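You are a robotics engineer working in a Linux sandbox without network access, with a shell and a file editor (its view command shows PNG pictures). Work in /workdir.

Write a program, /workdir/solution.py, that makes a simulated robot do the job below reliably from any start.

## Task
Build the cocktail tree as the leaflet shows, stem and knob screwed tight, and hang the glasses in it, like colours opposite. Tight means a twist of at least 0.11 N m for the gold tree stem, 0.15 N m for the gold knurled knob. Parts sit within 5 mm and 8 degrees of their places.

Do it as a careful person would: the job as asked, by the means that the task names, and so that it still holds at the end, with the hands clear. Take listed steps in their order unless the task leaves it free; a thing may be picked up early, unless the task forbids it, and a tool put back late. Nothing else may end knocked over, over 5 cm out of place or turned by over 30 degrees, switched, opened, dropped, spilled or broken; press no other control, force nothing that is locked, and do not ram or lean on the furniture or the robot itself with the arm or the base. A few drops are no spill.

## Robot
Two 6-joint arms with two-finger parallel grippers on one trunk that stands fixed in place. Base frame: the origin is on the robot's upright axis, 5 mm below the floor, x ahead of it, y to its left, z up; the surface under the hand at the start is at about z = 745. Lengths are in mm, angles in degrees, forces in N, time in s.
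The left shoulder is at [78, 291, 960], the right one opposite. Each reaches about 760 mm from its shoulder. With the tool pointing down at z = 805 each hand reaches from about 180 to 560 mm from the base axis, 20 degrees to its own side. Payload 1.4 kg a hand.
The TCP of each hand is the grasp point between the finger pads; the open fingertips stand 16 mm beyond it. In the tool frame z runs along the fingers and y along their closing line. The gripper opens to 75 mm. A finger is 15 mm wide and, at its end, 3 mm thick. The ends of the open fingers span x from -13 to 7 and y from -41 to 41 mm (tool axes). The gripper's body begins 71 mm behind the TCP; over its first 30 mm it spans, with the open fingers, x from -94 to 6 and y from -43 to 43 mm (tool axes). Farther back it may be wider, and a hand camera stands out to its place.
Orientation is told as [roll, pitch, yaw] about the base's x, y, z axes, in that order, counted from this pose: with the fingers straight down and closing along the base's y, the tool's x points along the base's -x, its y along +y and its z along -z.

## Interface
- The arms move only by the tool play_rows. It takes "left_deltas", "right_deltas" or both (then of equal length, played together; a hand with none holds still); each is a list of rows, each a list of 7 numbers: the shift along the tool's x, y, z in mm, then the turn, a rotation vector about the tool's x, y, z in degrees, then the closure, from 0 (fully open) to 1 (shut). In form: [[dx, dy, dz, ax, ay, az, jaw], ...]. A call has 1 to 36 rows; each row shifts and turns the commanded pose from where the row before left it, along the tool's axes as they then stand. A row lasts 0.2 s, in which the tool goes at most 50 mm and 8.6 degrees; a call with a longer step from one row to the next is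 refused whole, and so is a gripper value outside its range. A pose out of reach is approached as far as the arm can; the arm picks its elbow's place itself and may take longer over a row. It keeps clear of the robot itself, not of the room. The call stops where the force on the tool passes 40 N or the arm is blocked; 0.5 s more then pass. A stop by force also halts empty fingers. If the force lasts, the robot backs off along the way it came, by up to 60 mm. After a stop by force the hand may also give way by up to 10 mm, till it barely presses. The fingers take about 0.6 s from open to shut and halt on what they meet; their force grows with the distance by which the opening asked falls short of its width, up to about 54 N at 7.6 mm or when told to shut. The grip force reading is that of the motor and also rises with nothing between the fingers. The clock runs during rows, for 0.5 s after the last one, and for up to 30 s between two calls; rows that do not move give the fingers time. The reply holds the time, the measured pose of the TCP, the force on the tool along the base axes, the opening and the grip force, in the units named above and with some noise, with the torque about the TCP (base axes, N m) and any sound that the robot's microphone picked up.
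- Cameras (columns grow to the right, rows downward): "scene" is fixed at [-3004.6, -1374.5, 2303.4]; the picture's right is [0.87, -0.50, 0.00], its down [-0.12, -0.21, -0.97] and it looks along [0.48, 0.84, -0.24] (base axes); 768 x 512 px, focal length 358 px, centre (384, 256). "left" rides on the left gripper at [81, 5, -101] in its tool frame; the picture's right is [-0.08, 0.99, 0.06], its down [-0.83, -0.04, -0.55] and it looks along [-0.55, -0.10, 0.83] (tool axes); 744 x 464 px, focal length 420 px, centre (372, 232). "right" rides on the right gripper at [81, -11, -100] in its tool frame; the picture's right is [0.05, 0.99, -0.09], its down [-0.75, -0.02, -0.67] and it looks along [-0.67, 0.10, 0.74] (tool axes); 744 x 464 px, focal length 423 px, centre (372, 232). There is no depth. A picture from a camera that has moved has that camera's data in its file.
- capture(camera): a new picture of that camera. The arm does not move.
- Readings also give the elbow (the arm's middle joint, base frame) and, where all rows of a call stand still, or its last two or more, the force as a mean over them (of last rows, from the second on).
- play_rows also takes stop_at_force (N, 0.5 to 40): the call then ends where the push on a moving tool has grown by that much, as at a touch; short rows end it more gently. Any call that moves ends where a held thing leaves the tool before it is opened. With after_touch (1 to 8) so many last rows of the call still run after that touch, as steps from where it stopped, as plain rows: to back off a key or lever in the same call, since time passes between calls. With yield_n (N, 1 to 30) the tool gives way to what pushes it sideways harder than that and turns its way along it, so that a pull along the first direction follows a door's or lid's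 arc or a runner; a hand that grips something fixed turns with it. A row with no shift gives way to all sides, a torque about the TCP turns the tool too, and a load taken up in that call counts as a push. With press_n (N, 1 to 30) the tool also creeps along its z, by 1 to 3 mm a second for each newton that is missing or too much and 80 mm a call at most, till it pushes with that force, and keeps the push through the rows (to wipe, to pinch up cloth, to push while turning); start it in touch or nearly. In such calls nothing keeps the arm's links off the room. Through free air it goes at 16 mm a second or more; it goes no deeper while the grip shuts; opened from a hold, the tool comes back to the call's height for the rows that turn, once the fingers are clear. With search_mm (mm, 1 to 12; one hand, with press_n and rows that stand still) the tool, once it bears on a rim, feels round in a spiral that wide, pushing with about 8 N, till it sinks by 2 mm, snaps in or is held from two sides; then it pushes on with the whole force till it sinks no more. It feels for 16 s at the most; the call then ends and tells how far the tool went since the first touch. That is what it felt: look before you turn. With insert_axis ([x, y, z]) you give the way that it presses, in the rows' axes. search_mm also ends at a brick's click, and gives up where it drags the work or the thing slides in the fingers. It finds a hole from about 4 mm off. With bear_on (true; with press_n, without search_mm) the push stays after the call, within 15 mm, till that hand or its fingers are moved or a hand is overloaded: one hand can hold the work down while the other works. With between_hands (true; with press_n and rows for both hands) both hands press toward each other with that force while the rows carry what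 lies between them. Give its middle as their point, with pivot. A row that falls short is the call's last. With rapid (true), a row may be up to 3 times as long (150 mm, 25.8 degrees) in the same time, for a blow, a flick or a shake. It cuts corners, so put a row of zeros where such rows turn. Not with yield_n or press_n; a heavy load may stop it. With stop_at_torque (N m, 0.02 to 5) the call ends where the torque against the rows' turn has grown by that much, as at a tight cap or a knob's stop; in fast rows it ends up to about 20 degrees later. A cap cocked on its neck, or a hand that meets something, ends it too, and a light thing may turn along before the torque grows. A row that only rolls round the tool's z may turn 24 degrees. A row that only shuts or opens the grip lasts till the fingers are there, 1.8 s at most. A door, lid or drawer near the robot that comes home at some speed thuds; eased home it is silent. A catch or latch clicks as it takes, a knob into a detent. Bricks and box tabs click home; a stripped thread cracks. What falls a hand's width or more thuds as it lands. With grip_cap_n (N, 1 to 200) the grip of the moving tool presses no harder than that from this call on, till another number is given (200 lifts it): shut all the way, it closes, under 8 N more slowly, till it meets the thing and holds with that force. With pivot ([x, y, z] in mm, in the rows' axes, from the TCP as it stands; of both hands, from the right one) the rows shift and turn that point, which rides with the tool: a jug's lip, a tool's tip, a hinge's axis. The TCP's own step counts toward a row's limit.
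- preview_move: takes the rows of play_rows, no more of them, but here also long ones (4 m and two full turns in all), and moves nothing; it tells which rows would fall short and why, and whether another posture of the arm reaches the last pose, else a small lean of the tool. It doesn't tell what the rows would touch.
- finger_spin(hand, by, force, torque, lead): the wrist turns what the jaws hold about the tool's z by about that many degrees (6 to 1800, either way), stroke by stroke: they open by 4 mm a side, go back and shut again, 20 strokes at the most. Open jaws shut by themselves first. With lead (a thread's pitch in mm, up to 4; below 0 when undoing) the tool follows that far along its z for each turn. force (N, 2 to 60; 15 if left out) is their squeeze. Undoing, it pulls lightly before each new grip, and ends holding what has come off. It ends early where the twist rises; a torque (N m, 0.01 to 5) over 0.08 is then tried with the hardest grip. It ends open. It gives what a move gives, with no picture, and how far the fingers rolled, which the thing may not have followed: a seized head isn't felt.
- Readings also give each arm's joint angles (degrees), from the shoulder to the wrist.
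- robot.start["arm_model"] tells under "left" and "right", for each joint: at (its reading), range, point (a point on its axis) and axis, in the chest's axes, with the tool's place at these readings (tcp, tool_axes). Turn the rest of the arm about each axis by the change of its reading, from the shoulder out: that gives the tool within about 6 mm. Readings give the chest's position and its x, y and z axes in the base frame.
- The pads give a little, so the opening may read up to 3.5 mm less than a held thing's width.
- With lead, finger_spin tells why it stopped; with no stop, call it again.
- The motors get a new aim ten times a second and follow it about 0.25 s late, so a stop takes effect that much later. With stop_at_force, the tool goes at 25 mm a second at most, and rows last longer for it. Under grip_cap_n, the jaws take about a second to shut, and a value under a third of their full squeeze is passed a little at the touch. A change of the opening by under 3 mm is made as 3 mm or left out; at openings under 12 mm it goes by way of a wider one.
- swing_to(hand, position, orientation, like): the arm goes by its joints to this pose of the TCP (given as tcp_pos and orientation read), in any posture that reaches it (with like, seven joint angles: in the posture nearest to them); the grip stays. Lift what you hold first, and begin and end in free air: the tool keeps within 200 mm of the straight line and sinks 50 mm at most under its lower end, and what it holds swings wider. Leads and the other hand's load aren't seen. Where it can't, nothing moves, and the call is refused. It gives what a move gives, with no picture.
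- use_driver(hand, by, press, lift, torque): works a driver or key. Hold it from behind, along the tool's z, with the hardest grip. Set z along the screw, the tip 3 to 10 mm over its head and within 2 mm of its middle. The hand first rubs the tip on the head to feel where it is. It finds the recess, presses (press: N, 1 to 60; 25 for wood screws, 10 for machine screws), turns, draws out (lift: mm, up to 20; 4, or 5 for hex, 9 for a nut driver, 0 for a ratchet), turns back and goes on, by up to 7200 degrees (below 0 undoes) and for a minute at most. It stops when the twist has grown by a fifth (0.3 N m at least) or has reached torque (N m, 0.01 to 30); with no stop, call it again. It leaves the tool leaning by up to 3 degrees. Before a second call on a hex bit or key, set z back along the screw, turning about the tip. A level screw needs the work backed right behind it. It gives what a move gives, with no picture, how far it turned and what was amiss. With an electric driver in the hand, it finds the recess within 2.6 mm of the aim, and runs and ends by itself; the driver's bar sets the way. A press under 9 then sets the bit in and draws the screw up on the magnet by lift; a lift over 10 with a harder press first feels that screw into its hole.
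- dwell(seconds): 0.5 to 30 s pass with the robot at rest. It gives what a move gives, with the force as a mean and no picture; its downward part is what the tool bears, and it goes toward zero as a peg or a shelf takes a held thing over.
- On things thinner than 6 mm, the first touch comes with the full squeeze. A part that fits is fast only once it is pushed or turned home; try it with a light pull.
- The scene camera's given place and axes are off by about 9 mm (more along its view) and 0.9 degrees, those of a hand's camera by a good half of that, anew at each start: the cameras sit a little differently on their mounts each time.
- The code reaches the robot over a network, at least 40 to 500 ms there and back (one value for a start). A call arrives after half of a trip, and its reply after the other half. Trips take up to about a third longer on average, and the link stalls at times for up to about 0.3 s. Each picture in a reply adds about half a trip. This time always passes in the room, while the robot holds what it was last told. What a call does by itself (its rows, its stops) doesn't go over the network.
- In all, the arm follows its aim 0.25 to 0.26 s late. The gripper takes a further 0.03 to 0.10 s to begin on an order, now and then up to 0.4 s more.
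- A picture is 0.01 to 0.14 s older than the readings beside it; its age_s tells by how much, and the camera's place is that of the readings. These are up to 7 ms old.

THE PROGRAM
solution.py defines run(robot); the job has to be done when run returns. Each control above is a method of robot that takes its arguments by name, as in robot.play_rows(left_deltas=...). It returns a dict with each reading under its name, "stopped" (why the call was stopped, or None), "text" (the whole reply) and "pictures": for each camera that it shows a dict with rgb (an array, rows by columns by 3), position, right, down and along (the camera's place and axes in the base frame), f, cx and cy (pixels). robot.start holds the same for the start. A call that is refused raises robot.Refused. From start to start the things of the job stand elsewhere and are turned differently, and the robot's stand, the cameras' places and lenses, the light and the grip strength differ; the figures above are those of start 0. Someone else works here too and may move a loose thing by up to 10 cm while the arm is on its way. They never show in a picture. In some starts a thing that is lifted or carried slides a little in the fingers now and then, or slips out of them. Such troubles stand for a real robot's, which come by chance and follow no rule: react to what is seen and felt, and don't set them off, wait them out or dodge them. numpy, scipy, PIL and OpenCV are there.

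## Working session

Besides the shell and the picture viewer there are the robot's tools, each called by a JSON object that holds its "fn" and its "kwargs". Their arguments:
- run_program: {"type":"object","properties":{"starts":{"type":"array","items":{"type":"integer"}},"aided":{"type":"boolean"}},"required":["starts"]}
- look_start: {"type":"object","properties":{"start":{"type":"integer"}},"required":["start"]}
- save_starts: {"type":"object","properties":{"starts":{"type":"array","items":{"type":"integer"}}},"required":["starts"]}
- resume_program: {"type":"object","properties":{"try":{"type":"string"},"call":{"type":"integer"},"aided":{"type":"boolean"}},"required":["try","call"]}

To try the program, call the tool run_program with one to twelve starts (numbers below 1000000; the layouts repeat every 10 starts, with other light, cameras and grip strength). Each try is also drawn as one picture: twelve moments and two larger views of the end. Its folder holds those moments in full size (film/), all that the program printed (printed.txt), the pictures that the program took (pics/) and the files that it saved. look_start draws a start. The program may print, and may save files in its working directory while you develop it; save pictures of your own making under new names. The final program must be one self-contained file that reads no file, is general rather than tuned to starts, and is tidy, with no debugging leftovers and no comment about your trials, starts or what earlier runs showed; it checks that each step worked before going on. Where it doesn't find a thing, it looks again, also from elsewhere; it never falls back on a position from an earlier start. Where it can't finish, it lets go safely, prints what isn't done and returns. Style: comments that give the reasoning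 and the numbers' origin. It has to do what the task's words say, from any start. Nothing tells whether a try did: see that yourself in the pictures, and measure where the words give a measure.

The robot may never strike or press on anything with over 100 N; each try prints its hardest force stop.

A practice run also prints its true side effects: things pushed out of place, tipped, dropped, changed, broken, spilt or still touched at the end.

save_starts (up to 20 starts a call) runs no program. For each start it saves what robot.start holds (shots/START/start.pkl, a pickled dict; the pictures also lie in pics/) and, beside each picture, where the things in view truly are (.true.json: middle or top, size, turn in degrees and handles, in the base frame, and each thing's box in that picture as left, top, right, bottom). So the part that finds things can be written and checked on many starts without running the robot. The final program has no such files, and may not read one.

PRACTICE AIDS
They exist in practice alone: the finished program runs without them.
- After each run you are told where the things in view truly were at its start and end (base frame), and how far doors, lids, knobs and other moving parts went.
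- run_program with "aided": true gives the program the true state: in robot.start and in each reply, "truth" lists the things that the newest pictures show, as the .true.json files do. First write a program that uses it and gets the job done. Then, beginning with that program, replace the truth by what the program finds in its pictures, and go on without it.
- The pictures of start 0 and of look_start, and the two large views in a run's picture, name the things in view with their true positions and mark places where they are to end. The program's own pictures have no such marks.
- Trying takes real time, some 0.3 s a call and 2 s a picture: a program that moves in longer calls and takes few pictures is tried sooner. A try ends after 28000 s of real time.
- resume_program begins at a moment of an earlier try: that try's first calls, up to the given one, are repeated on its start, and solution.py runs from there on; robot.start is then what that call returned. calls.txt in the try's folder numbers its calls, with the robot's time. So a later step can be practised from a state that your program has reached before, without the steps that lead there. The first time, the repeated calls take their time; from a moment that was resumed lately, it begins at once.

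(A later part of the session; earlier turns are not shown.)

```bash
cd /workdir; cat src/j_build.py
```

```text
# ======================================================================================================
# Building the tree
# ======================================================================================================

CROWN = Shape().add_turned([(130, 160), (130, 240)], GOLD).add_turned([(30, 0), (30, 160)], GOLD)  # a finished tree
SLOTS = [("stem", 0), ("hub", 0), ("knob", 0), *itertools.product(("branch", "glass"), range(4))]
PATIENCE = 30  # steps for one slot; a failed one counts twice

# For each loose fit: how far above its seat the part meets its pin or hole, and how well it has to be aimed.
FITS = {"hub": (STEM_LENGTH - COLLAR_TOP, 1.0), "branch": (PEG_LENGTH, 0.6), "glass": (GLASS_SINKS, 1.5)}

# A screwed part meets its stud `entry` above its seat and rests on the thread `thread` above it. It is pinched
# `head` above its base, where it is `width` wide. With `grip` (N) the pads slip at about 0.35 N m, well above
# the task's `tight`, and so guard the thread.
Screw = collections.namedtuple("Screw", "entry thread lead head width grip tight")
SCREWS = {STEM: Screw(11, 5, 1.25, 119, 36, 18, 0.11), KNOB: Screw(10, 5.5, 0.9, 28, 22.2, 200, 0.15)}
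TWIST_MARGIN = 0.08  # N m; four times the scatter of a mean of three readings


class Builder(Handler):
    def __init__(self, robot):
        super().__init__(robot)
        self.tree, self.site, self.screwer, self.sought, self.faults = {}, None, None, set(), []

    @property
    def foot(self):
        return self.world.loose(FOOT)[0]

    # ---- the building site

    def fence_in(self):
        """Everything needed lies in the hull of the parts and the robot; the leaflet stands somewhere behind it."""
        points = [apply(t.T, t.kind.skin) for t in self.world.loose()] + [box((0, 330), (-650, 650), [0])]
        edges = ConvexHull(np.vstack(points)[:, :2]).equations
        self.world.fence = edges[edges[:, 0] > 0.4] - [0, 0, 45]

    def choose_site(self):
        """A hand can point straight down at the knob only about 400 mm from its arm's base: the foot goes there."""
        world, start = self.world, self.foot.T[:3, 3]
        grid = box(range(290, 540, 10), range(-560, 561, 15), [world.height])
        way = grid - start
        cost = np.interp(norm(way, axis=1), (0, 14, 15, 1200), (0, 0.2, 2.5, 22))
        cost += np.clip(100 - world.table_margin(grid), 0, None) / 10
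        cost[world.table_margin(grid) < 55] = np.inf
        for thing in world.loose():
            if thing.kind is not FOOT:
                offsets = (apply(thing.T, thing.kind.bulk[::15]) - start) * [1, 1, 0]
                along = np.clip(offsets @ way.T / (norm(way, axis=1) ** 2 + 1), 0, 1)
                gaps = np.where(along > 0, norm(offsets[:, None] - along[..., None] * way, axis=-1), np.inf).min(0) - 90
                # The rest has to stay where it is; parts can be moved aside.
                cost += 100 * (gaps < 8) + (gaps < 30) if thing.kind is REST else 2.0 * (gaps < 15)
        costs = [cost + np.interp(norm((grid - arm.base)[:, :2], axis=1), (280, 350, 390, 420, 470, 480),
                                  (30, 0, 0, 2, 12, 1000)) for arm in self.arms]
        a, index = np.unravel_index(np.argmin(costs), (2, len(grid)))
        self.screwer, self.site = self.arms[a], grid[index]
        world.reserved = [(self.site, 150)] + [(at, 105) for at in np.linspace(start, self.site, 8)]

    def in_the_way(self):
        """The parts that lie in the foot's path or, once it has arrived, that the growing tree would cut off."""
        world, start = self.world, self.foot.T[:3, 3]
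        way = (self.site - start) * [1, 1, 0]
        for thing in sorted(world.loose(*PARTS), key=world.remoteness):
            offsets = (apply(thing.T, thing.kind.skin) - start) * [1, 1, 0]
            along = np.clip(offsets @ way / (way @ way + 1), 0, 1)
            if norm(way) > 15 and (norm(offsets - np.outer(along, way), axis=1)[along > 0] < 102).any():
                yield thing
            elif norm(way) <= 15 and thing.kind is not STEM and not self.in_reach(thing, thing.T):
                yield thing

    def best_grasp(self, thing, T, crowned):
        """(cost, arm, tool) for the thing at T if no other loose part were there, but perhaps the finished tree."""
        best = (np.inf,)
        for arm in self.arms:
            obstacles = Obstacles(self.world, arm, self.world.loose(*PARTS) + [thing], other_arm=False)
            obstacles.bodies += [(CROWN, pose(p=self.site), 5)] * crowned
            grasps, costs = taking(obstacles, thing.kind, squared_up(thing.kind, T))
            tool = squared_up(thing.kind, T) @ grasps.tools[np.unravel_index(costs.argmin(), costs.shape)]
            best = min(best, (costs.min(), arm, tool), key=lambda entry: entry[0])
        return best

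    def in_reach(self, thing, T):
        return self.best_grasp(thing, T, True)[0] < 4

    def set_aside(self, thing):
        def places():
            stops = table_stops(self.world, thing)
            for stop in stops:  # a part that is left the wrong way up will have to be moved once more
                stop.cost, stop.suits = 0.9 * MOVE_COST * (stop.rest[2, 2] < 0.9), functools.partial(self.in_reach, thing)
            return [stop for stop in stops if norm(apply(stop.rest, thing.kind.shape.middle) - origin) > 40]

        origin = thing.middle
        arm, stop, tool = self.fetch(thing, places, self.arms, "")
        self.put_down(arm, stop, tool)

    def make_way(self, thing, asking=()):
        """Helps a part for which no chain of picks and puts is found."""
        if thing.parent in self.arms:
            return self.lay_down(thing.parent)
        cost, *grasp = self.best_grasp(thing, thing.T, False)
        if np.isfinite(cost):
            arm, tool = grasp
            for other in self.world.loose(*PARTS):
                alone = Obstacles(self.world, arm, other_arm=False, slack=100)
                alone.bodies = [(other.kind.shape, other.T, 0)]
                if other not in (thing, *asking) and alone.of_postures(arm.joints_for(tool)[None], 60)[0] < 8:
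                    try:
                        return self.set_aside(other)
                    except NoWay:
                        return self.make_way(other, (thing, *asking))
        return self.draw_nearer(thing)

    def draw_foot(self):
        """Slides the foot, which is too heavy to lift, to the site by its stud."""
        world, foot, grasps = self.world, self.foot, GRASPS[FOOT]
        best = (np.inf,)
        for arm, share in itertools.product(self.arms, (1, 0.6, 0.3)):
            end = shifted(foot.T, share * (self.site - foot.T[:3, 3]) * [1, 1, 0])
            obstacles = Obstacles(world, arm, [foot], other_arm=False)
            onward = grasp_costs(obstacles, grasps, end) + grasps.cost[:, None] + 20 * (1 - share)
            total = (onward + grasp_costs(obstacles, grasps, foot.T)).min()
            best = min(best, (total, arm, onward, end), key=lambda entry: entry[0])
        if np.isinf(best[0]):
            raise Trouble("the foot's stud is out of reach")
        _, arm, onward, end = best
        self.approach(arm, foot, onward)
        self.shut(arm, grasps.force)
        begin = arm.T
        way = end[:3, 3] - foot.T[:3, 3]
        goal = begin[:3, 3] + way + 6 * unit(way)  # under this pull the hand is read some 6 mm ahead of where it is
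        # The joints are so soft that the aim runs 50 mm or more ahead before the foot follows.
        for _ in range(12 + int(norm(way) / 8)):
            left = goal - arm.T[:3, 3]
            if left @ unit(way) < 3 or arm.opening < 3 or norm(step_between(arm.read, arm.aim)[:3]) > 130:
                break
            self.freely(arm, [shifted(arm.aim, unit(left) * np.clip(norm(left), 8, 24) * k / 4) for k in (1, 2, 3, 4)])
        self.relax(arm)
        world.shove(foot, step_between(begin, arm.T)[:3] * [1, 1, 0], 3 if arm.opening > 3 else 30)
        self.withdraw(arm, grasps.width[0])
        self.look(arm)

    # ---- fitting parts

    def seat(self, slot):
        """The thing that carries a slot of the tree, and the slot's pose on it."""
        name, k = slot
        if name == "stem":
            return self.foot, pose(p=Z * BOSS_TOP)
        stem = self.tree["stem", 0]
        if name == "hub":  # with a corner toward the arm, no branch points straight at it or away from it
            outward = (stem.T[:3, 3] - self.screwer.base) * [1, 1, 0]
            return stem, pose(frame(Z, stem.T[:3, :3].T @ outward) @ rot(45 * Z), Z * COLLAR_TOP)
        if name == "knob":
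            return stem, pose(p=Z * (COLLAR_TOP + HUB_HEIGHT))
        if name == "branch":
            return self.tree["hub", 0], pose(rot(90 * k * Z)) @ pose(p=(SOCKET_RADIUS, 0, HUB_HEIGHT))
        return self.tree["branch", k], pose(p=RING_MIDDLE - Z * GLASS_SINKS)

    def place_of(self, slot):
        parent, local = self.seat(slot)
        return parent.T @ local

    def height_over(self, thing, slot):
        return (inv(self.place_of(slot)) @ thing.T)[2, 3]

    def jostle(self, by):
        """Allows for the tree having slid or turned a little under a touch."""
        self.world.shove(self.foot, np.zeros(3), by)
        if ("hub", 0) in self.tree:
            self.world.loosen(self.tree["hub", 0], spread(0, (0, 0, 2 * by)))

    def is_at(self, thing, slot, height=3.5):
        """Whether a thing stands in a slot, or at most `height` above it. The task allows 5 mm and 8 degrees."""
        off = inv(self.place_of(slot)) @ thing.T
        turn = norm(rotvec(off)) if thing.kind is BRANCH else angle_between(off[:3, 2], Z)
        return norm([*off[:2, 3], off[2, 3] - np.clip(off[2, 3], 0, height - 3.5)]) < 3.5 and turn < 6

    def steer(self, arm, T, within):
        """Brings the load to T. Small turns are left alone, since each one upsets the position again."""
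        for _ in range(9):
            load = arm.held.T
            step = step_between(load, self.aligned(arm, arm.T, T) @ arm.held.local)
            while np.isinf(reach_cost(arm.joints_for(nudged(load, step) @ inv(arm.held.local)))) and norm(step[3:]) < 12:
                step[3:] += np.cross(unit((T[:3, 3] - arm.base) * [1, 1, 0]), Z)  # lean outward to reach it
            step[3:] *= norm(step[3:]) > 1.2
            if norm(step[:2]) < within and abs(step[2]) < 1.5 and not step[3:].any():
                break
            step[:3] *= 0.8 if norm(step[:3]) < 3 else 1
            self.move(arm, nudged(load, step) @ inv(arm.held.local), 6)

    def insert(self, arm, slot, tool, entry, seated, within):
        """Lowers the load onto its seat. It meets its pin or hole `entry` above that, and can sink to `seated`."""
        thing, (parent, _) = arm.held, self.seat(slot)
        self.go(arm, self.hover(arm, tool, up=entry + 12))
        marks = apply(thing.T, thing.kind.skin[thing.kind.skin[:, 2] < 30])
        marks = np.vstack([marks, apply(self.place_of(slot), circle(len(marks)) * 20)])
        expected = self.place_of(slot)
        watcher = self.inspect(marks, (200, 240, 290, 350, 430), (20, 27, 35, 45), [thing, parent])
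        for attempt in range(8):
            # If the aim was true and it still does not go in, the pictures are a little off: try all round.
            aside = rot(137 * attempt * Z) @ X * 0.4 * attempt * (attempt > 1)
            for _ in range(3):
                self.check_hold(arm, watcher)
                if norm((self.place_of(slot) - expected)[:3, 3]) > 20 or self.foot.misses and parent.misses:
                    raise Trouble("the tree is not where it was")
                T = shifted(self.place_of(slot), aside + Z * (entry + 3.5))
                far = norm((T - thing.T)[:2, 3]) > 2 + 2 * within
                self.steer(arm, T, 2 * within if far else within)
                if not far:
                    break
            above = arm.aim
            if self.press_home(arm, slot, entry, seated):
                return watcher
            self.freely(arm, [nudged(arm.aim, step_between(arm.aim, above) * (k + 1) / 5) for k in range(5)])
        raise Trouble(f"the {thing.kind.name} does not go onto its seat")

    def press_home(self, arm, slot, entry, seated):
        """Aims below the seat; the arm then presses with about 0.4 N for each mm that it cannot go."""
        def sink(by):
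            count = int(by / 3) + 1
            self.freely(arm, [shifted(arm.aim, -Z * by * (k + 1) / count) for k in range(count)])
            return self.height_over(arm.held, slot)

        height = sink(self.height_over(arm.held, slot) - max(seated - 6, entry - 12))
        self.jostle(0.6)
        if height > max(entry - 3.5, (entry + seated) / 2):
            return False
        for push in range(4):
            if height < seated + 1.2 and (push or entry - seated < 9):
                return True
            if push:  # rocking frees a part that has wedged
                at = inv(arm.T) @ arm.held.T
                self.freely(arm, [arm.aim @ at @ pose(rot(2.5 * axis)) @ inv(at) for axis in circle(4)] + [arm.aim])
            height = sink(7 if push else min(height - seated + 6, 24))
        return height < seated + 2

    def enter(self, slot, thing, lift=0.0):
        """From now on counts the thing as a part of the tree."""
        parent, local = self.seat(slot)
        if thing.parent in self.arms:
            thing.parent.held = None
        elif thing.kind is HUB:
            local = pose(inv(parent.T) @ thing.T, local[:3, 3])
        self.world.attach(thing, parent, shifted(local, Z * lift), spread(2, (3, 3, 6)))
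        self.tree[slot] = thing

    def verify(self, slot, since):
        """Makes sure, by two pictures later than `since`, that a part sits in its slot; else takes it for loose."""
        world, thing, (_, local) = self.world, self.tree[slot], self.seat(slot)
        for _ in range(4):
            fine = self.is_at(thing, slot)
            if len(thing.seen_from) >= since + 2 + (not fine):
                break
            self.look_anew(thing, elevations=(28, 38, 20, 50))
        if len(thing.seen_from) > since and fine:
            return world.pin(thing, local[:3, 3], {STEM: 0.1, HUB: 0.3, KNOB: 0.3}.get(thing.kind, 1.5))
        del self.tree[slot]
        world.attach(thing, world.table, inv(world.table.T) @ thing.T, spread(3, 4))
        if len(thing.seen_from) == since:
            self.lost_at = thing.middle
            world.forget(thing)
        raise Trouble(f"the {thing.kind.name} does not sit in its place")

    def fit(self, slot, thing, entry, within):
        """Puts the hub, a branch or a glass into its slot."""
        if thing.parent not in self.arms and self.is_at(thing, slot):
            self.enter(slot, thing)
            return self.verify(slot, len(thing.seen_from))
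        arm, _, tool = self.fetch(thing, lambda: [Stop(self.place_of(slot))], self.arms, "seat")
        watcher = self.insert(arm, slot, tool, entry, 0, within)
        since = len(thing.seen_from)
        self.enter(slot, thing)
        self.relax(arm)
        self.withdraw(arm, arm.opening)
        for looker in filter(None, (arm, watcher)):
            self.look(looker)
        return self.verify(slot, since)

    # ---- screwing

    def over_axis(self, arm, T, rolls):
        """Tool poses that pinch T's origin from above at the rolls, leaning outward no more than the reach asks."""
        outward = unit((T[:3, 3] - arm.base) * [1, 1, 0])
        leans = np.array([rot(lean * np.cross(outward, Z)) for lean in np.arange(0, 14, 0.5)])
        R = leans @ np.array([rot(roll * Z) @ frame(-Z, -outward) for roll in rolls])[:, None]
        R = swing(Z, self.foot.T[:3, 2]) @ R
        tools = poses(R, T[:3, 3] - R @ SPIN_PINCH)
        fine = np.isfinite(reach_cost(arm.joints_for(tools)))
        if not fine.any(1).all():
            raise Trouble("the tree is too far away for screwing")
        return tools[np.arange(len(tools)), fine.argmax(1)]

    def roll_of(self, arm):
        inward = unit((arm.base - arm.T[:3, 3]) * [1, 1, 0])
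        return np.arctan2(np.cross(inward, arm.T[:3, 0])[2], inward @ arm.T[:3, 0]) / DEG

    def stroke(self, arm, T, to, step, **options):
        roll = self.roll_of(arm)
        rolls = np.linspace(roll, to, 2 + int(abs(to - roll) / step))
        return self.play(arm, list(Posture(arm, arm.joints_for(self.over_axis(arm, T, rolls))).tool), **options)

    def screw(self, slot, thing, screw):
        """Sets the stem or the knob on its thread and turns it, half a turn for each grip, until it is tight."""
        arm = self.screwer

        def pinch(lift):
            return self.place_of(slot) @ pose(p=Z * (screw.head + lift))

        if thing.parent not in self.arms and self.is_at(thing, slot, screw.thread + 2):
            arm.jaw = 1 - opening_for(screw.width) / 75
            self.go(arm, self.hover(arm, self.over_axis(arm, pinch(3), [85])[0], back=BACK_OFF))
            self.look(arm)
            self.move(arm, self.over_axis(arm, pinch(3), [85])[0], 8)
        else:
            self.fetch(thing, lambda: [Stop(self.place_of(slot))], [arm], "spin")
            tool = self.aligned(arm, self.over_axis(arm, pinch(0), [85])[0], self.place_of(slot))
            self.insert(arm, slot, tool, screw.entry, screw.thread, 0.8)
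            lift = apply(inv(pinch(0)) @ arm.T, SPIN_PINCH)[2]
            self.stroke(arm, pinch(lift - 3), -90, 7)  # the first half turn, with a light push, makes the thread catch
        self.enter(slot, thing, screw.thread)
        idle, grip, tight = [], screw.grip, False
        for stroke in range(1, int(2 * screw.thread / screw.lead) + 9):
            axis = pinch(max(0.0, screw.thread - stroke * screw.lead / 2) + 1)
            self.open(arm, opening_for(screw.width))
            self.stroke(arm, axis, 90, 15, rapid=True)
            self.shut(arm, grip)
            if arm.opening < screw.width - 8:
                break
            twist = self.run_down(arm, axis, idle, screw.tight + TWIST_MARGIN)
            tight = twist > screw.tight + TWIST_MARGIN
            if twist:
                self.relax(arm)
                grip *= 1.5  # if it is not tight yet, the fingers have slipped
            if tight:
                break
        thing.local, since = self.seat(slot)[1], len(thing.seen_from)
        self.withdraw(arm, screw.width)
        self.jostle(4)
        self.look(arm)
        self.verify(slot, since)
        if not tight:
            self.faults.append(f"the {thing.kind.name} is in its place but was not felt to get tight")

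    def run_down(self, arm, axis, idle, enough):
        """One stroke. Returns the lasting twist, beyond the usual one in `idle`, that ended it; else 0."""
        roll, raised = 90, []
        while roll > -88 and len(raised) < 15 and not (len(raised) > 2 and np.mean(raised[-3:]) > enough):
            roll = max(roll - (2 if raised else 20), -90)
            self.stroke(arm, axis, roll, 7.5)
            excess = arm.twist - np.median(idle or [arm.twist])
            if excess > (0.05 if raised else 0.1):  # single readings scatter by 0.03 N m
                raised.append(excess)
            else:
                raised = []
                idle.append(arm.twist)
        return np.mean(raised[-3:]) if len(raised) > 2 else 0

    # ---- the job

    def due(self, free):
        """The next of the free slots in the leaflet's order, and the kinds that may go there."""
        name = free[0][0]
        if name not in ("branch", "glass"):
            return free[0], [kind for kind in KINDS if kind.name == name]
        # The far side comes first, while nothing is in the way.
        slot = max((s for s in free if s[0] == name),
                   key=lambda s: min(norm(self.place_of(s)[:3, 3] - arm.base) for arm in self.arms))
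        if name == "branch":
            return slot, [BRANCH]
        hung = [((k - slot[1]) % 2 == 0, thing.kind) for (name, k), thing in self.tree.items() if name == "glass"]
        return slot, [kind for kind in GLASSES if all(opposite == (other is kind) for opposite, other in hung)]

    def find(self, kinds, in_hand):
        """Searches for whatever has newly gone missing, and in any case for the foot and a part of the kinds."""
        world = self.world

        def at_hand():
            return world.loose(FOOT) and (in_hand or world.loose(*kinds))

        if not at_hand() or set(world.lacking()) - self.sought:
            self.survey(set(KINDS) - self.sought | {FOOT, *kinds}, self.lost_at)
            self.fence_in()
        self.lost_at, self.sought = None, {REST, *world.lacking()}
        if not at_hand():
            raise Trouble(f"the {kinds[0].name if world.loose(FOOT) else 'foot'} is nowhere to be seen")

    def next_step(self, free):
        """Does whatever is due next."""
        world, (slot, kinds) = self.world, self.due(free)
        held = next((arm.held for arm in self.arms if arm.held), None)
        if held and held.kind not in kinds:
            return self.set_aside(held)
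        self.find(kinds, held)
        if slot[0] == "stem":
            self.choose_site()
            for thing in self.in_the_way():
                return self.set_aside(held or thing)
            if norm((self.site - self.foot.T[:3, 3])[:2]) > 15:
                return self.set_aside(held) if held else self.draw_foot()
        self.site = self.foot.T[:3, 3]
        world.reserved = [(self.site, 150)]
        thing = held or min(world.loose(*kinds), key=lambda t: world.remoteness(t) * (not self.is_at(t, slot)))
        if thing.kind in SCREWS:
            return self.screw(slot, thing, SCREWS[thing.kind])
        return self.fit(slot, thing, *FITS[slot[0]])

    def build(self):
        """Works until the tree is done, or until too many steps in a row have not added to it."""
        for arm in self.arms:
            self.world.see(arm, self.robot.start["pictures"][arm.name])
        steps = []
        while len(self.tree) < len(SLOTS) and steps.count(len(self.tree)) < PATIENCE:
            steps.append(len(self.tree))
            try:
                try:
                    self.next_step([slot for slot in SLOTS if slot not in self.tree])
                except NoWay as trouble:
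                    self.make_way(trouble.thing)
            except Trouble as trouble:
                self.setback(trouble)
                steps.append(len(self.tree))

    def setback(self, trouble):
        print(f"Setback: {trouble}.")
        slipped = [self.lost_load(arm) for arm in self.arms]
        if self.attempted is not None and not any(slipped):
            self.world.unlucky.append(self.attempted)

    def finish(self):
        """Lays down whatever is still held, takes the hands clear and tells what is not done."""
        for arm, _ in itertools.product(self.arms, range(3)):
            try:
                if arm.held:
                    self.lay_down(arm)
                self.park(arm)
            except Trouble as trouble:
                self.setback(trouble)
        left = [name for name, k in SLOTS if (name, k) not in self.tree]
        for fault in self.faults + [f"{left.count(name)} x {name} not in the tree" for name in dict.fromkeys(left)]:
            print(f"Not done: {fault}.")
        if not left and not self.faults:
            print("The tree is built and the glasses hang in it.")


def run(robot):
    builder = Builder(robot)
    builder.build()
    builder.finish()
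```

```bash
cd /workdir; cat src/g_motion.py
```

```text
# ======================================================================================================
# Moving without touching anything
# ======================================================================================================

TRAVEL_MARGIN = 18.0  # the soft joints cut corners and trail by about a centimetre
LEVER = np.array([7, 7, 6, 4, 3, 1.5])  # about the mm that the hand moves for a degree of each joint


class Trouble(Exception):
    """A step did not go as planned. The caller looks again and plans anew."""


class NoWay(Trouble):
    def __init__(self, thing):
        super().__init__(f"there is no way to handle the {thing.kind.name}")
        self.thing = thing


@functools.lru_cache(maxsize=64)
def hand_spheres(opening):
    """Rows of (x, y, z, radius) in the tool frame that cover the fingers, the gripper's body and the camera."""
    zs, backs, thicks = np.array(FINGER[::-1]).T
    rows = []
    for z in (15, 10, 5, -1, -8, -16, -24, -32, -40, -48):
        back, thick = np.interp(z, zs, backs), np.interp(z, zs, thicks)
        for t in np.linspace(0, 1, 2 + int((FINGER_FRONT - back) / 11)):
            r = (thick + t * (min(thick, 3) - thick)) / 2
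            x = FINGER_FRONT - r + t * (back - FINGER_FRONT + 2 * r)
            rows += [(x, side * (opening / 2 + r), z, r + 0.04 * (15 - z)) for side in (-1, 1)]
    half = max(43.0, opening / 2 + 20)
    rows += [(*p, 8) for p in box(np.linspace(-94, 2, 6), np.linspace(5 - half, half - 5, 5), [-62])]
    rows += [(*p, 26) for p in box((-76, -12), (-20, 20), [-92])]
    rows += [(-44, 0, -130, 38), (30, 0, -118, 14), (60, 0, -118, 14), (90, -8, -110, 20), (90, 8, -110, 20)]
    return np.array(rows)


def carried(stack, points):
    """The points as each pose of a stack places them."""
    return points @ stack[:, :3, :3].transpose(0, 2, 1) + stack[:, None, :3, 3]


def reach_cost(joints):
    """0 well inside the joints' ranges, rising toward their ends and a straight elbow; inf beyond them."""
    low = JOINT_LOW + [0, 0, FOREARM_BEND + 6, 0, 0, 0]
    margin = np.nan_to_num(np.minimum(joints - low, JOINT_HIGH - joints), nan=-1.0)
    return np.where(margin.min(-1) < 2, np.inf, (np.clip(1 - margin / [15, 15, 35, 10, 25, 20], 0, 1) ** 2).sum(-1))


class Obstacles:
    """What one arm has to keep clear of, as things stand now."""

    def __init__(self, world, arm, leave_out=(), other_arm=True, slack=0.0):
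        self.arm, self.height, self.fence, self.unlucky = arm, world.height - slack, world.fence, world.unlucky
        self.bodies = [(t.kind.shape, t.T, -slack) for t in world.things if t not in leave_out and t is not arm.held]
        self.bodies += [(PLATE, np.eye(4), 18)]
        if other_arm:
            self.bodies += [(*body, 30) for a in world.arms if a is not arm for body in a.bodies()]

    def of_spheres(self, centres, radii):
        """The least gap (up to 30) for each row of sphere centres."""
        gap = np.minimum(centres[..., 2] - self.height - radii, 30.0)
        if len(self.fence):  # the leaflet leans back from somewhere behind the parts
            beyond = (centres[..., :2] @ self.fence[:, :2].T + self.fence[:, 2]).max(-1)
            gap = np.minimum(gap, (centres[..., 2] - self.height) / 2 - beyond - radii)
        radii = np.broadcast_to(radii, gap.shape)
        low, high = centres.min((0, 1)), centres.max((0, 1))
        for shape, T, pad in self.bodies:
            middle, bound = apply(T, shape.middle), shape.radius + pad + 30
            if norm(middle - np.clip(middle, low, high)) < bound + 50:
                near = np.nonzero(((centres - middle) ** 2).sum(-1) < (bound + radii) ** 2)
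                if len(near[0]):
                    gap[near] = np.minimum(gap[near], shape.distance(apply(inv(T), centres[near])) - radii[near] - pad)
        return gap.min(1)

    def of_hand(self, tools, spheres):
        return self.of_spheres(carried(tools, spheres[:, :3]), spheres[:, 3])

    def of_links(self, posture):
        centres = [posture.elbow + t * (posture.wrist - posture.elbow) for t in (0, 0.25, 0.5, 0.75, 1)]
        centres += [posture.knuckle, posture.knuckle - 65 * posture.under]
        return self.of_spheres(np.stack(centres, axis=1), np.array([55, 50, 45, 45, 45, 40, 40.0]))

    def of_postures(self, joints, opening=None):
        """The least gap of the whole arm and its load for each set of joint readings."""
        arm = self.arm
        posture = Posture(arm, joints + arm.joint_errors(joints))
        spheres = hand_spheres(round(max(arm.opening, 75 * (1 - arm.jaw)) if opening is None else opening))
        if arm.held:
            skin = apply(arm.held.local, arm.held.kind.skin)
            spheres = np.vstack([spheres, np.c_[skin, np.full(len(skin), 2.0)]])
        tools = arm.base_error() @ posture.tool
        own_base = norm(carried(tools, spheres[::-6, :3])[..., :2] - arm.base[:2], axis=-1).min(1) - 100
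        return np.minimum.reduce([self.of_hand(tools, spheres), self.of_links(posture), own_base])

    def route(self, start, goal):
        """Via points in joint space from start to goal: the shortest free path through a small road map."""
        raised = [np.clip(q + [0, -lift, bend, 0, 0, 0], JOINT_LOW + 2, JOINT_HIGH - 2) for q in (start, goal)
                  for lift, bend in ((8, 0), (18, 0), (30, 10), (45, 15), (15, 15), (35, 35))]
        drawn = np.random.default_rng(0).uniform([-40, -45, 50, 20, 60, -40], [40, 25, 120, 85, 120, 40], (40, 6))
        drawn[:, [0, 5]] += np.linspace(start, goal, 40)[:, [0, 5]]
        nodes = np.vstack([start, goal, raised, drawn])
        shifts = np.vstack([unit(box((-1, 0, 1), (-1, 0, 1), (0.3, 1.5))) * far for far in (35, 100)])
        escapes = self.arm.joints(poses(np.eye(3), shifts)[:, None] @ Posture(self.arm, nodes[:2]).tool).reshape(-1, 6)
        more = np.vstack([nodes, escapes[np.isfinite(reach_cost(escapes))]])
        for road_map, margin in ((nodes, TRAVEL_MARGIN), (more, TRAVEL_MARGIN), (more, TRAVEL_MARGIN / 2)):
            vias = self.shortest(road_map, margin)
            if vias is not None:
                return vias
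        raise Trouble(f"the {self.arm.name} arm finds no free way")

    def shortest(self, nodes, margin):
        """The shortest path from the first node to the second; a link is checked only when it is about to be used."""
        gaps = self.of_postures(nodes)
        keep = np.isfinite(reach_cost(nodes)) & (gaps > margin) | (np.arange(len(nodes)) < 2)
        nodes, gaps = nodes[keep], gaps[keep]
        length = norm((nodes[:, None] - nodes) * LEVER, axis=-1)
        cost, free = length + 40, set()
        while True:
            total, before = dijkstra(cost, indices=1, return_predecessors=True)
            if np.isinf(total[0]):
                return None
            path = [0]
            while path[-1] != 1:
                path.append(before[path[-1]])
            for i, j in zip(path, path[1:]):
                if (i, j) not in free:
                    t = np.linspace(0, 1, 3 + int(length[i, j] / 18))
                    # An end may lie close to something; the way then has to draw away from it.
                    gain = margin / 150 * length[i, j]
                    needed = np.minimum(np.minimum(gaps[i] + gain * t, gaps[j] + gain * (1 - t)) - 2, margin)
                    if (self.of_postures(nodes[i] + np.outer(t, nodes[j] - nodes[i])) < needed).any():
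                        cost[i, j] = cost[j, i] = np.inf
                        break
                    free.add((i, j))
            else:
                return nodes[path]


def paced(tools, speed):
    """Picks rows from a fine sequence of tool poses: `speed` mm and 8 degrees a row at most, eased at both ends."""
    shift = norm(np.diff(tools[:, :3, 3], axis=0), axis=1)
    turn = norm(np.diff(tools[:, :3, :3], axis=0), axis=(1, 2)) / 2 ** 0.5 / DEG
    progress = np.r_[0, np.cumsum(np.maximum(shift / speed, turn / 7.6))]
    steps = np.r_[0.5, np.ones(max(0, int(np.ceil(progress[-1] - 1.3)))), 0.55, 0.25]
    marks = np.cumsum(steps) * progress[-1] / steps.sum()
    return [*tools[np.searchsorted(progress, marks[:-1])], tools[-1]]


class Rig:
    """The robot's controls, in terms of true poses."""

    def __init__(self, robot):
        self.robot = robot
        self.arms = [Arm(name, robot.start) for name in ("left", "right")]
        self.world = World(self.arms)

    def other(self, arm):
        return self.arms[arm is self.arms[0]]

    def call(self, control, **arguments):
        try:
            reply = getattr(self.robot, control)(**arguments)
        except self.robot.Refused as refusal:
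            raise Trouble(f"{control} was refused: {refusal}") from None
        for arm in self.arms:
            arm.note(reply)
        return reply

    def look(self, arm):
        return self.world.see(arm, self.robot.capture(camera=arm.name)["pictures"][arm.name])

    def play(self, arm, aims, **options):
        """Sends the commanded pose through the aims, one a row. Returns the last reply."""
        for first in range(0, len(aims), 36):
            chunk = aims[first:first + 36]
            steps = [inv(a) @ b for a, b in zip([arm.aim, *chunk], chunk)]
            rows = [[*map(float, step[:3, 3]), *map(float, rotvec(step)), float(arm.jaw)] for step in steps]
            reply = self.call("play_rows", **{arm.name + "_deltas": rows}, **options)
            # A stop makes the reading the commanded pose. After a row that fell short it is only a guess at it.
            short = f"{arm.name} hand out of reach" in reply["text"]
            arm.aim = arm.read if reply["stopped"] or short else chunk[-1]
            arm.adrift = (arm.adrift or short) and not reply["stopped"]
            if reply["stopped"]:
                break
        return reply

    def freely(self, arm, aims):
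        stopped = self.play(arm, aims)["stopped"]
        if stopped:
            raise Trouble(f"the {arm.name} arm was stopped on its way: {stopped}")

    def travel(self, arm, joints):
        """Goes to the joint readings through free air."""
        vias = Obstacles(self.world, arm).route(arm.joints(arm.read), joints)
        vias[0] = np.nan_to_num(arm.joints(arm.aim) - vias[0]) + vias[0]
        fine = np.vstack([np.linspace(a, b, 2 + int(norm((b - a) * LEVER) * 2)) for a, b in zip(vias, vias[1:])])
        self.freely(arm, paced(Posture(arm, fine).tool, 32 if arm.held else 45))
        if arm.adrift:  # a swing to the present pose makes the commanded pose known again
            turn = Rotation.from_matrix(arm.read[:3, :3] @ DOWN).as_euler("xyz", degrees=True)
            arm.aim, arm.adrift = arm.read, False
            self.call("swing_to", hand=arm.name, position=arm.read[:3, 3].tolist(), orientation=turn.tolist(),
                      like=np.insert(arm.joints(arm.read), 2, 0).tolist())

    def line(self, arm, T, speed):
        """Rows that take the tool straight to the true pose T, allowing for its present lag behind the aim."""
        joints = arm.joints_for(T)
        if np.isnan(joints).any():
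            raise Trouble(f"a pose is out of the {arm.name} arm's reach")
        step = step_between(arm.read, Posture(arm, joints).tool)
        count = int(max(norm(step[:3]) / speed, norm(step[3:]) / 6)) + 1
        return [nudged(arm.aim, step * (k + 1) / count) for k in range(count)]

    def move(self, arm, T, speed=15, within=np.inf):
        """Goes straight to T, and repeats what is left of the way until friction leaves less than `within`."""
        for _ in range(4):
            self.freely(arm, self.line(arm, T, speed))
            if norm(step_between(arm.T, T) * [1, 1, 1, 0.7, 0.7, 0.7]) < within:
                break

    def relax(self, arm):
        """Takes the aim back to where the tool is, so that the hand does not spring away when it lets go."""
        step = step_between(arm.aim, arm.read)
        count = int(max(norm(step[:3]) / 12, norm(step[3:]) / 4)) + 1
        self.freely(arm, [nudged(arm.aim, step * (k + 1) / count) for k in range(count)])

    def open(self, arm, opening):
        arm.jaw = 1 - min(opening, 75) / 75
        return self.play(arm, [arm.aim])

    def shut(self, arm, force):
        arm.jaw = 1.0
        return self.play(arm, [arm.aim] * 2, grip_cap_n=force)
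```

```bash
cd /workdir; cat src/h_plan.py
```

```text
# ======================================================================================================
# Grasps
# ======================================================================================================

BACK_OFF, LIFT = 38.0, 30.0  # far enough for the fingertips to clear a part, and for a peg to clear its hole
SPIN_PINCH = np.array([-1, 0, 5.0])  # the point between the pads, in the tool frame, that holds a screw's head
FINGER_ROOM = 7.0  # each finger passes the part at this distance


class Grasps:
    """The ways to hold a kind of part: tool poses in its frame, for each way and each of its symmetries."""

    def __init__(self, kind, symmetries, force):
        self.kind, self.symmetries, self.force, self.ways = kind, np.array(symmetries), force, []

    def add(self, point, closing, width, pitches, depths, cost, role="", start=-Z):
        """Pinches `point` along `closing`, `depths` beyond the TCP, with the tool pitched from `start`."""
        for pitch, depth in itertools.product(pitches, depths):
            approach = rot(pitch * closing) @ unit(start - closing * (closing @ start))
            R = np.c_[np.cross(closing, approach), closing, approach]
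            tool = pose(R, point - R @ [-1, 0, depth])
            # The blades widen behind the pads and must not meet a thicker piece of the part first.
            points = apply(inv(tool), np.vstack([self.kind.shape.points, self.kind.skin]))
            if hand_shape(width + 1).distance((points[:, None] + box((-3, 3), [0], [-3])).reshape(-1, 3)).min() > 0:
                self.ways.append((tool, width, cost + 0.01 * max(depth, 0) ** 2, role))  # the tips hold less surely
        return self.gather()

    def gather(self):
        tools, self.width, self.cost, self.role = map(np.array, zip(*self.ways))
        self.tools = self.symmetries @ tools[:, None]
        return self

    def askew(self):
        """The same ways with the hand turned by up to 28 degrees; the closing fingers turn the part square."""
        grasps, turns = copy.copy(self), np.vstack([circle(8) * 14, circle(12) * 28])[:8 if self.kind is HUB else None]
        skews = np.array([pose(p=8 * Z) @ pose(rot([a, 0, b])) @ pose(p=-8 * Z) for a, b, _ in turns])
        tools = self.tools[:, ::12] if self.kind.shape.is_round else self.tools  # those that close level
        grasps.tools, grasps.width = (tools[:, :, None] @ skews).reshape(len(tools), -1, 4, 4), self.width + 10
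        return grasps

    def with_actual(self, thing, others=True):
        """These ways and, last, the one in which the thing is seen to sit in the hand."""
        grasps = Grasps(self.kind, self.symmetries, self.force)
        _, width, _, role = self.ways[thing.way]
        if role == "spin" and thing.local[2, 2] > -np.cos(12 * DEG):
            role = ""
        grasps.ways = self.ways * others + [(inv(thing.local), width, 0, role)]
        return grasps.gather()


def opening_for(width):
    return min(75, round(width + 2 * FINGER_ROOM))


def make_grasps():
    """Roles: "seat" may put the part in its place, "spin" holds it along its axis, "" only moves it about."""
    turns = [pose(rot(a * Z)) for a in range(0, 360, 15)]
    all_round, slanted = range(0, 360, 15), [s * a for s in (-1, 1) for a in (30, 36, 42, 46, 50, 55, 60, 65)]
    across = [s * a for s in (-1, 1) for a in (70, 80, 90, 100, 110, 120, 128, 135, 139)]
    glass = Grasps(PINK_GLASS, turns, 12).add(Z * 55, Y, 56, range(-70, 71, 10), [0], 0, "seat")
    glass.add(Z * 65, Y, 56, (-71, -67, -63), [8], 1, "seat")  # these reach farthest
    hub = Grasps(HUB, turns[::6] + [turn @ pose(rot(180 * X), Z * HUB_HEIGHT) for turn in turns[::6]], 25)
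    hub.add(Z * HUB_HEIGHT / 2, Y, 56, range(-90, 90, 9), [3, 6, 9], 0, "seat")
    for side in (-1, 1):
        hub.add(Z * HUB_HEIGHT / 2 + [16 * side, 0, 5], -side * Y, 56, (-52, -47, -40), [9], 1, "seat")
    stem = Grasps(STEM, turns, 200).add(Z * 58, Y, 22.2, slanted + across, [0, 4, 8], 0)  # at its centre of mass
    knob = Grasps(KNOB, turns, 30).add(Z * 29, Y, 22.2, slanted + across, [4, 7.5, 10], 0)
    for pitch in (-6, -3, 0, 3, 6):
        stem.add(Z * 119, Y, 36, [pitch], [5], abs(pitch) / 3, "spin")
        knob.add(Z * 28, Y, 22.2, [pitch], [5], abs(pitch) / 3, "spin")
    branch = Grasps(BRANCH, [np.eye(4)], 200)
    for side in (-1, 1):
        for x, cost in ((1, 1.5), (14, 0.4), (26, 0), (40, 0.5)):
            branch.add(np.array([x, 0, 7]), side * Y, 11, all_round, [2, 6, 10.5], cost, "seat")
            branch.add(np.array([x, 0, 8]), side * Y, 11, [-side * 14 - a for a in (50, 53, 56)], [10.5], cost, "seat")
        for x in (25, 42):
            branch.add(np.array([x, 0, 7]), side * Z, 14, all_round, [6, 10], 0.5, start=Y)
        for a in (35, 50, 70, 90, 110, 130, 145):  # across the ring, closing level as the branch lies on the table
            closing = side * unit(np.cross(rot(a * Z) @ Y, BRANCH.rests[0][0][2]))
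            branch.add(RING_MIDDLE - 4 * Z, closing, 53.2, range(0, 360, 10), [9], 1.2)
    foot = Grasps(FOOT, turns, 200).add(Z * 36, Y, 8, [-60, -57, -54, *range(-50, 51, 10)], [10, 12], 0)
    return {PINK_GLASS: glass, PURPLE_GLASS: glass, HUB: hub, STEM: stem, KNOB: knob, BRANCH: branch, FOOT: foot}


GRASPS = make_grasps()


def squared_up(kind, T):
    """A round part's pose with its y axis level, so that one of its grasps closes level too."""
    if kind.shape.is_round and abs(T[2, 2]) < 0.9:
        return pose(frame(T[:3, 2], Z), T[:3, 3])
    return T


def backed_off(tools, by=BACK_OFF):
    return tools @ pose(p=-by * Z)


def awkwardness(tools, joints):
    """Prefers joints away from their ends, fingers that close level and a tool that points down."""
    return 3 * reach_cost(joints) + 2 * tools[..., 2, 1] ** 2 + 0.6 * (1 + tools[..., 2, 2])


def grasp_costs(obstacles, grasps, T, allowed=True):
    """Cost of each (way, symmetry) of taking a part at T, or of leaving it there; inf where that cannot be done."""
    arm, tools = obstacles.arm, T @ grasps.tools
    cost = np.full(tools.shape[:2], np.inf)
    index = np.nonzero(np.reshape(allowed, (-1, 1)) & above_table(tools, grasps, obstacles.height))
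    tools, way = tools[index], index[0]
    joints = arm.joints_for(np.stack([tools, backed_off(tools, 0.6 * BACK_OFF), pose(p=0.6 * LIFT * Z) @ tools]))
    found = awkwardness(tools, joints).mean(0)
    for tool in obstacles.unlucky:
        found += 4 * (norm((tools - tool)[:, :3] * [60, 60, 60, 1], axis=(1, 2)) < 30)
    for width in set(grasps.width[way]):
        some = np.isfinite(found) & (grasps.width[way] == width)
        if some.any():
            wide, narrow = hand_spheres(opening_for(width)), hand_spheres(round(width))
            gap = np.min([obstacles.of_hand(tools[some], np.vstack([wide, narrow[:24], wide[::3] - [0, 0, 25, 0]])),
                          obstacles.of_hand(pose(p=LIFT * Z) @ tools[some], wide[-39:]),
                          *(obstacles.of_links(Posture(arm, q[some])) for q in joints)], axis=0)
            found[some] += np.where(gap < 1, np.inf, 2 / np.maximum(gap, 1))
    cost[index] = found
    return cost


def taking(obstacles, kind, T, allowed=True):
    """The grasps by which a part at T is taken, and their costs: square ones if any will do."""
    grasps = GRASPS[kind]
    costs = grasp_costs(obstacles, grasps, T, allowed)
    stands = kind.shape.is_round and T[2, 2] > 0.9
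    if costs.min() > 6 and not stands:
        askew = grasp_costs(obstacles, grasps.askew, T, allowed) + 4
        if askew.min() < costs.min():
            return grasps.askew, askew
    return grasps, costs


def above_table(tools, grasps, height):
    """A quick first test of grasps: the hand's outermost corners keep off the table."""
    corners = np.array([[6, 0, 16], [-6, 0, 16], [-20, 0, 0], [-100, 25, -55], [104, 0, -96]])
    lowest = tools[..., 2, 3] + (tools[..., 2, :3:2] @ corners[:, ::2].T - abs(tools[..., 2, 1:2]) * (
        corners[:, 1] + np.minimum(grasps.width / 2 + FINGER_ROOM, 37.5)[:, None, None])).min(-1)
    return (lowest > height) & (tools[..., 2, 2] < -0.1)


# ======================================================================================================
# Getting a part into the right hand the right way round, if need be by way of the table
# ======================================================================================================

MOVE_COST = 6.0  # each further pick and put is worth this much awkwardness


class Stop:
    """A pose in which a part is let go, and the one in which it then comes to rest."""

    def __init__(self, release, rest=None):
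        self.release, self.rest = release, release if rest is None else rest
        self.cost, self.suits = 0.0, lambda rest: True


def room_around(world, points, leave_out=()):
    """Distance on the table from each point to the nearest thing, reserved place or table edge."""
    room = np.minimum(world.table_margin(points) + 10, points[:, 0] - 180)
    for thing in world.things:
        if thing not in leave_out:
            room = np.minimum(room, cKDTree(apply(thing.T, thing.kind.bulk[::3])[:, :2]).query(points[:, :2])[0])
    for centre, radius in world.reserved:
        room = np.minimum(room, norm(points[:, :2] - centre[:2], axis=1) - radius)
    return room


def table_stops(world, thing):
    """Free places within easy reach, with the poses in which the part may be left there."""
    kind, grid = thing.kind, box(range(220, 700, 20), range(-760, 761, 20), [world.height])
    room = room_around(world, grid, [thing])
    for other in world.loose(*PARTS):  # a hand that reaches far lies low, and needs the table free before the part
        base = world.nearest_arm(other.middle).base
        if other is not thing and norm((other.middle - base)[:2]) > 620:
            room = np.minimum(room, norm((grid - other.middle - 120 * unit(base - other.middle))[:, :2], axis=1) - 30)
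    far = np.min([norm((grid - arm.base)[:, :2], axis=1) for arm in world.arms], axis=0)
    merit, spots = np.where((room > 40) & (far < 640), np.minimum(room, 100) - abs(far - 380) / 5, -np.inf), []
    while len(spots) < 16 and np.isfinite(merit.max()):
        spots.append(grid[merit.argmax()])
        merit[norm(grid - spots[-1], axis=1) < 110] = -np.inf
    R, height = kind.rests[0]
    manners = [(R, R, height)]
    if kind in (STEM, KNOB):
        manners.append((kind.rests[1][0], *kind.rests[1]))
    if kind is BRANCH:  # let go when rolled by 35 degrees it sinks onto peg and ring; it would balance at 60
        manners += [(rot(9 * Y) @ rot(roll * X), R, height) for roll in (-35, 35) if thing.T[2, 2] < 0.9]
        manners += [(kind.rests[k][0], *kind.rests[k]) for k in (3, 5) if thing.T[2, 2] < -0.3]
    stops = []
    for spot, (released, resting, height) in itertools.product(spots, manners):
        period = 1 if kind.shape.is_round and resting[2, 2] > 0.99 else kind.period
        for yaw in range(0, period, 15 if kind is HUB else 30):
            turn = pose(rot(yaw * Z), spot) @ pose(p=-(resting @ kind.shape.middle) * [1, 1, 0])
            stops.append(Stop(turn @ pose(released, -Z * (kind.shape.points @ released[2]).min()),
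                              turn @ pose(resting, Z * height)))
    skins = carried(np.array([stop.rest for stop in stops]), kind.skin)
    room = room_around(world, skins.reshape(-1, 3), [thing]).reshape(len(stops), -1).min(1)
    return [stop for stop, free in zip(stops, room) if free > 18]


class Leg:
    """One pick and put: by which arm, where to, and what each way of holding costs from then on."""

    def __init__(self, arm, stop, onward):
        self.arm, self.stop, self.onward = arm, stop, onward


def plan_leg(world, thing, goals, arms, role):
    """The first leg of the cheapest chain of picks and puts that ends with one of the arms at one of the goals."""
    obstacles = [Obstacles(world, arm, [thing], other_arm=False) for arm in world.arms]
    grasps, holder = GRASPS[thing.kind], thing.parent if thing.parent in world.arms else None
    if holder:
        grasps = grasps.with_actual(thing)
    finishing = [(arm in arms) & ((grasps.role == role) | (not role)) for arm in world.arms]
    stops, exact = [Stop(squared_up(thing.kind, thing.T))] + goals, set()
    costs = np.full((2, 2, len(stops), len(grasps.cost)), np.inf)  # by taking or putting, arm, stop and way

    def work_out(putting, a, j):
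        allowed = finishing[a] if 0 < j <= len(goals) else True
        if j == 0:
            costs[0, a, 0] = taking(obstacles[a], thing.kind, stops[0].rest)[1].min(1)
        else:
            T = stops[j].release if putting else stops[j].rest
            allowed = allowed & stops[j].suits(stops[j].rest)
            costs[putting, a, j] = grasp_costs(obstacles[a], grasps, T, allowed).min(1) + stops[j].cost
        exact.add((putting, a, j))

    def guess(T, allowed=(True, True)):
        tools = T @ grasps.tools
        cost, index = np.full((2, *tools.shape[:2]), np.inf), above_table(tools, grasps, world.height + 1)
        for a, arm in enumerate(world.arms):
            if norm((T[:3, 3] - arm.base)[:2]) < 780:
                cost[a][index] = 1.5 + awkwardness(tools[index], arm.joints(tools[index]))
        return [np.where(may, c.min(1), np.inf) for may, c in zip(allowed, cost)]

    def search():
        """Value iteration on guessed costs, which are worked out properly along the best chain only."""
        for _ in range(150):
            left = np.where([0 < j <= len(goals) for j in range(len(stops))], 0, np.inf)
            for _ in range(4):
                onward = (costs[1] + left[:, None]).min(1) + grasps.cost + MOVE_COST
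                left = np.minimum(left, (costs[0] + onward[:, None]).min((0, 2)))
            if np.isinf(left[0]):
                break
            chain, j = [], 0
            while left[j] > 0:
                a, way = np.unravel_index((costs[0, :, j] + onward).argmin(), onward.shape)
                chain.append((0, a, j))
                j = int((costs[1, a, :, way] + left).argmin())
                chain.append((1, a, j))
            if exact.issuperset(chain):
                _, a, j = chain[1]
                return left[0], Leg(world.arms[a], stops[j], (costs[1, a, j] + grasps.cost)[:, None])
            for link in set(chain) - exact:
                work_out(*link)
        return np.inf, None

    for a, arm in enumerate(world.arms):
        if holder:
            costs[0, a, 0, -1] = 0 if arm is holder else np.inf
            exact.add((0, a, 0))
        else:
            work_out(0, a, 0)
    if np.isinf(costs[0, :, 0]).all() or not goals:
        return None
    costs[1, :, 1:] = np.stack([np.add(guess(goal.release, finishing), goal.cost) for goal in goals], axis=1)
    total, leg = search()
    if total > 2 * MOVE_COST + 3:
        between = table_stops(world, thing)
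        stops += between
        for stop in between:
            take = guess(stop.rest)
            both = [take, take if abs(stop.release - stop.rest)[:3, :3].max() < 0.01 else guess(stop.release)]
            costs = np.concatenate([costs, np.array(both)[:, :, None]], axis=2)
        total, leg = search()
    return leg


def plan_hook(world, arm, thing):
    """A tool pose with the shut fingertips resting behind a bump of the thing, and the pull that is to follow."""
    inward = unit((arm.base - thing.middle) * [1, 1, 0])
    ground = pose(frame(Z, inward), [*thing.middle[:2], world.height])
    body = apply(inv(ground) @ thing.T, thing.kind.bulk)
    xs, ys = np.arange(-60, 100, 2.0), np.arange(-52, 53, 4.0)
    obstacles, best = Obstacles(world, arm, [thing], other_arm=False), (np.inf, None)
    # Rolled by a quarter turn the camera is beside the hand, so that it can lie flat and reach far.
    for lean, roll in itertools.product((30, 40, 48, 54, 58, 61, 64, 67), (-90, 90)):
        ahead = body[:, 0] - xs[:, None]
        under = np.where(ahead > -2, body[:, 2] + 3 - ahead * np.tan((80 - lean) * DEG), 0)  # the fingers taper by 10
        rests = np.array([under[:, abs(body[:, 1] - y) < 6].max(1, initial=4) for y in ys])
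        climbs = np.max([np.roll(rests, -k, axis=1) for k in range(9)], axis=0) - rests
        climbs = np.min([np.roll(climbs, k, axis) for k in (-1, 0, 1) for axis in (0, 1)], axis=0)  # if it is a little off
        j, i = np.nonzero(climbs > 2.5)
        if len(i):
            R = ground[:3, :3] @ rot(lean * Y) @ frame(-Z, X) @ rot(roll * Z)
            tools = poses(R, apply(ground, np.c_[xs[i], ys[j], rests[j, i]]) - 16 * R[:, 2])
            joints = arm.joints_for(tools)
            costs = reach_cost(joints) - np.minimum(climbs[j, i], 7) + 0.1 * abs(ys[j] - body[:, 1].mean())
            costs[np.minimum(obstacles.of_hand(tools, hand_spheres(2)),
                             obstacles.of_links(Posture(arm, np.nan_to_num(joints)))) < 1] = np.inf
            best = min(best, (costs.min(), tools[costs.argmin()]), key=lambda entry: entry[0])
    skin = apply(thing.T, thing.kind.skin) + 4 * Z
    free = obstacles.of_spheres(skin + np.arange(10, 81, 10)[:, None, None] * inward, np.zeros(len(skin))) > 2
    if best[1] is None or not free[:2].all():
        raise Trouble(f"the {thing.kind.name} is out of reach")
    return best[1], inward * 10 * np.cumprod(free).sum()
```

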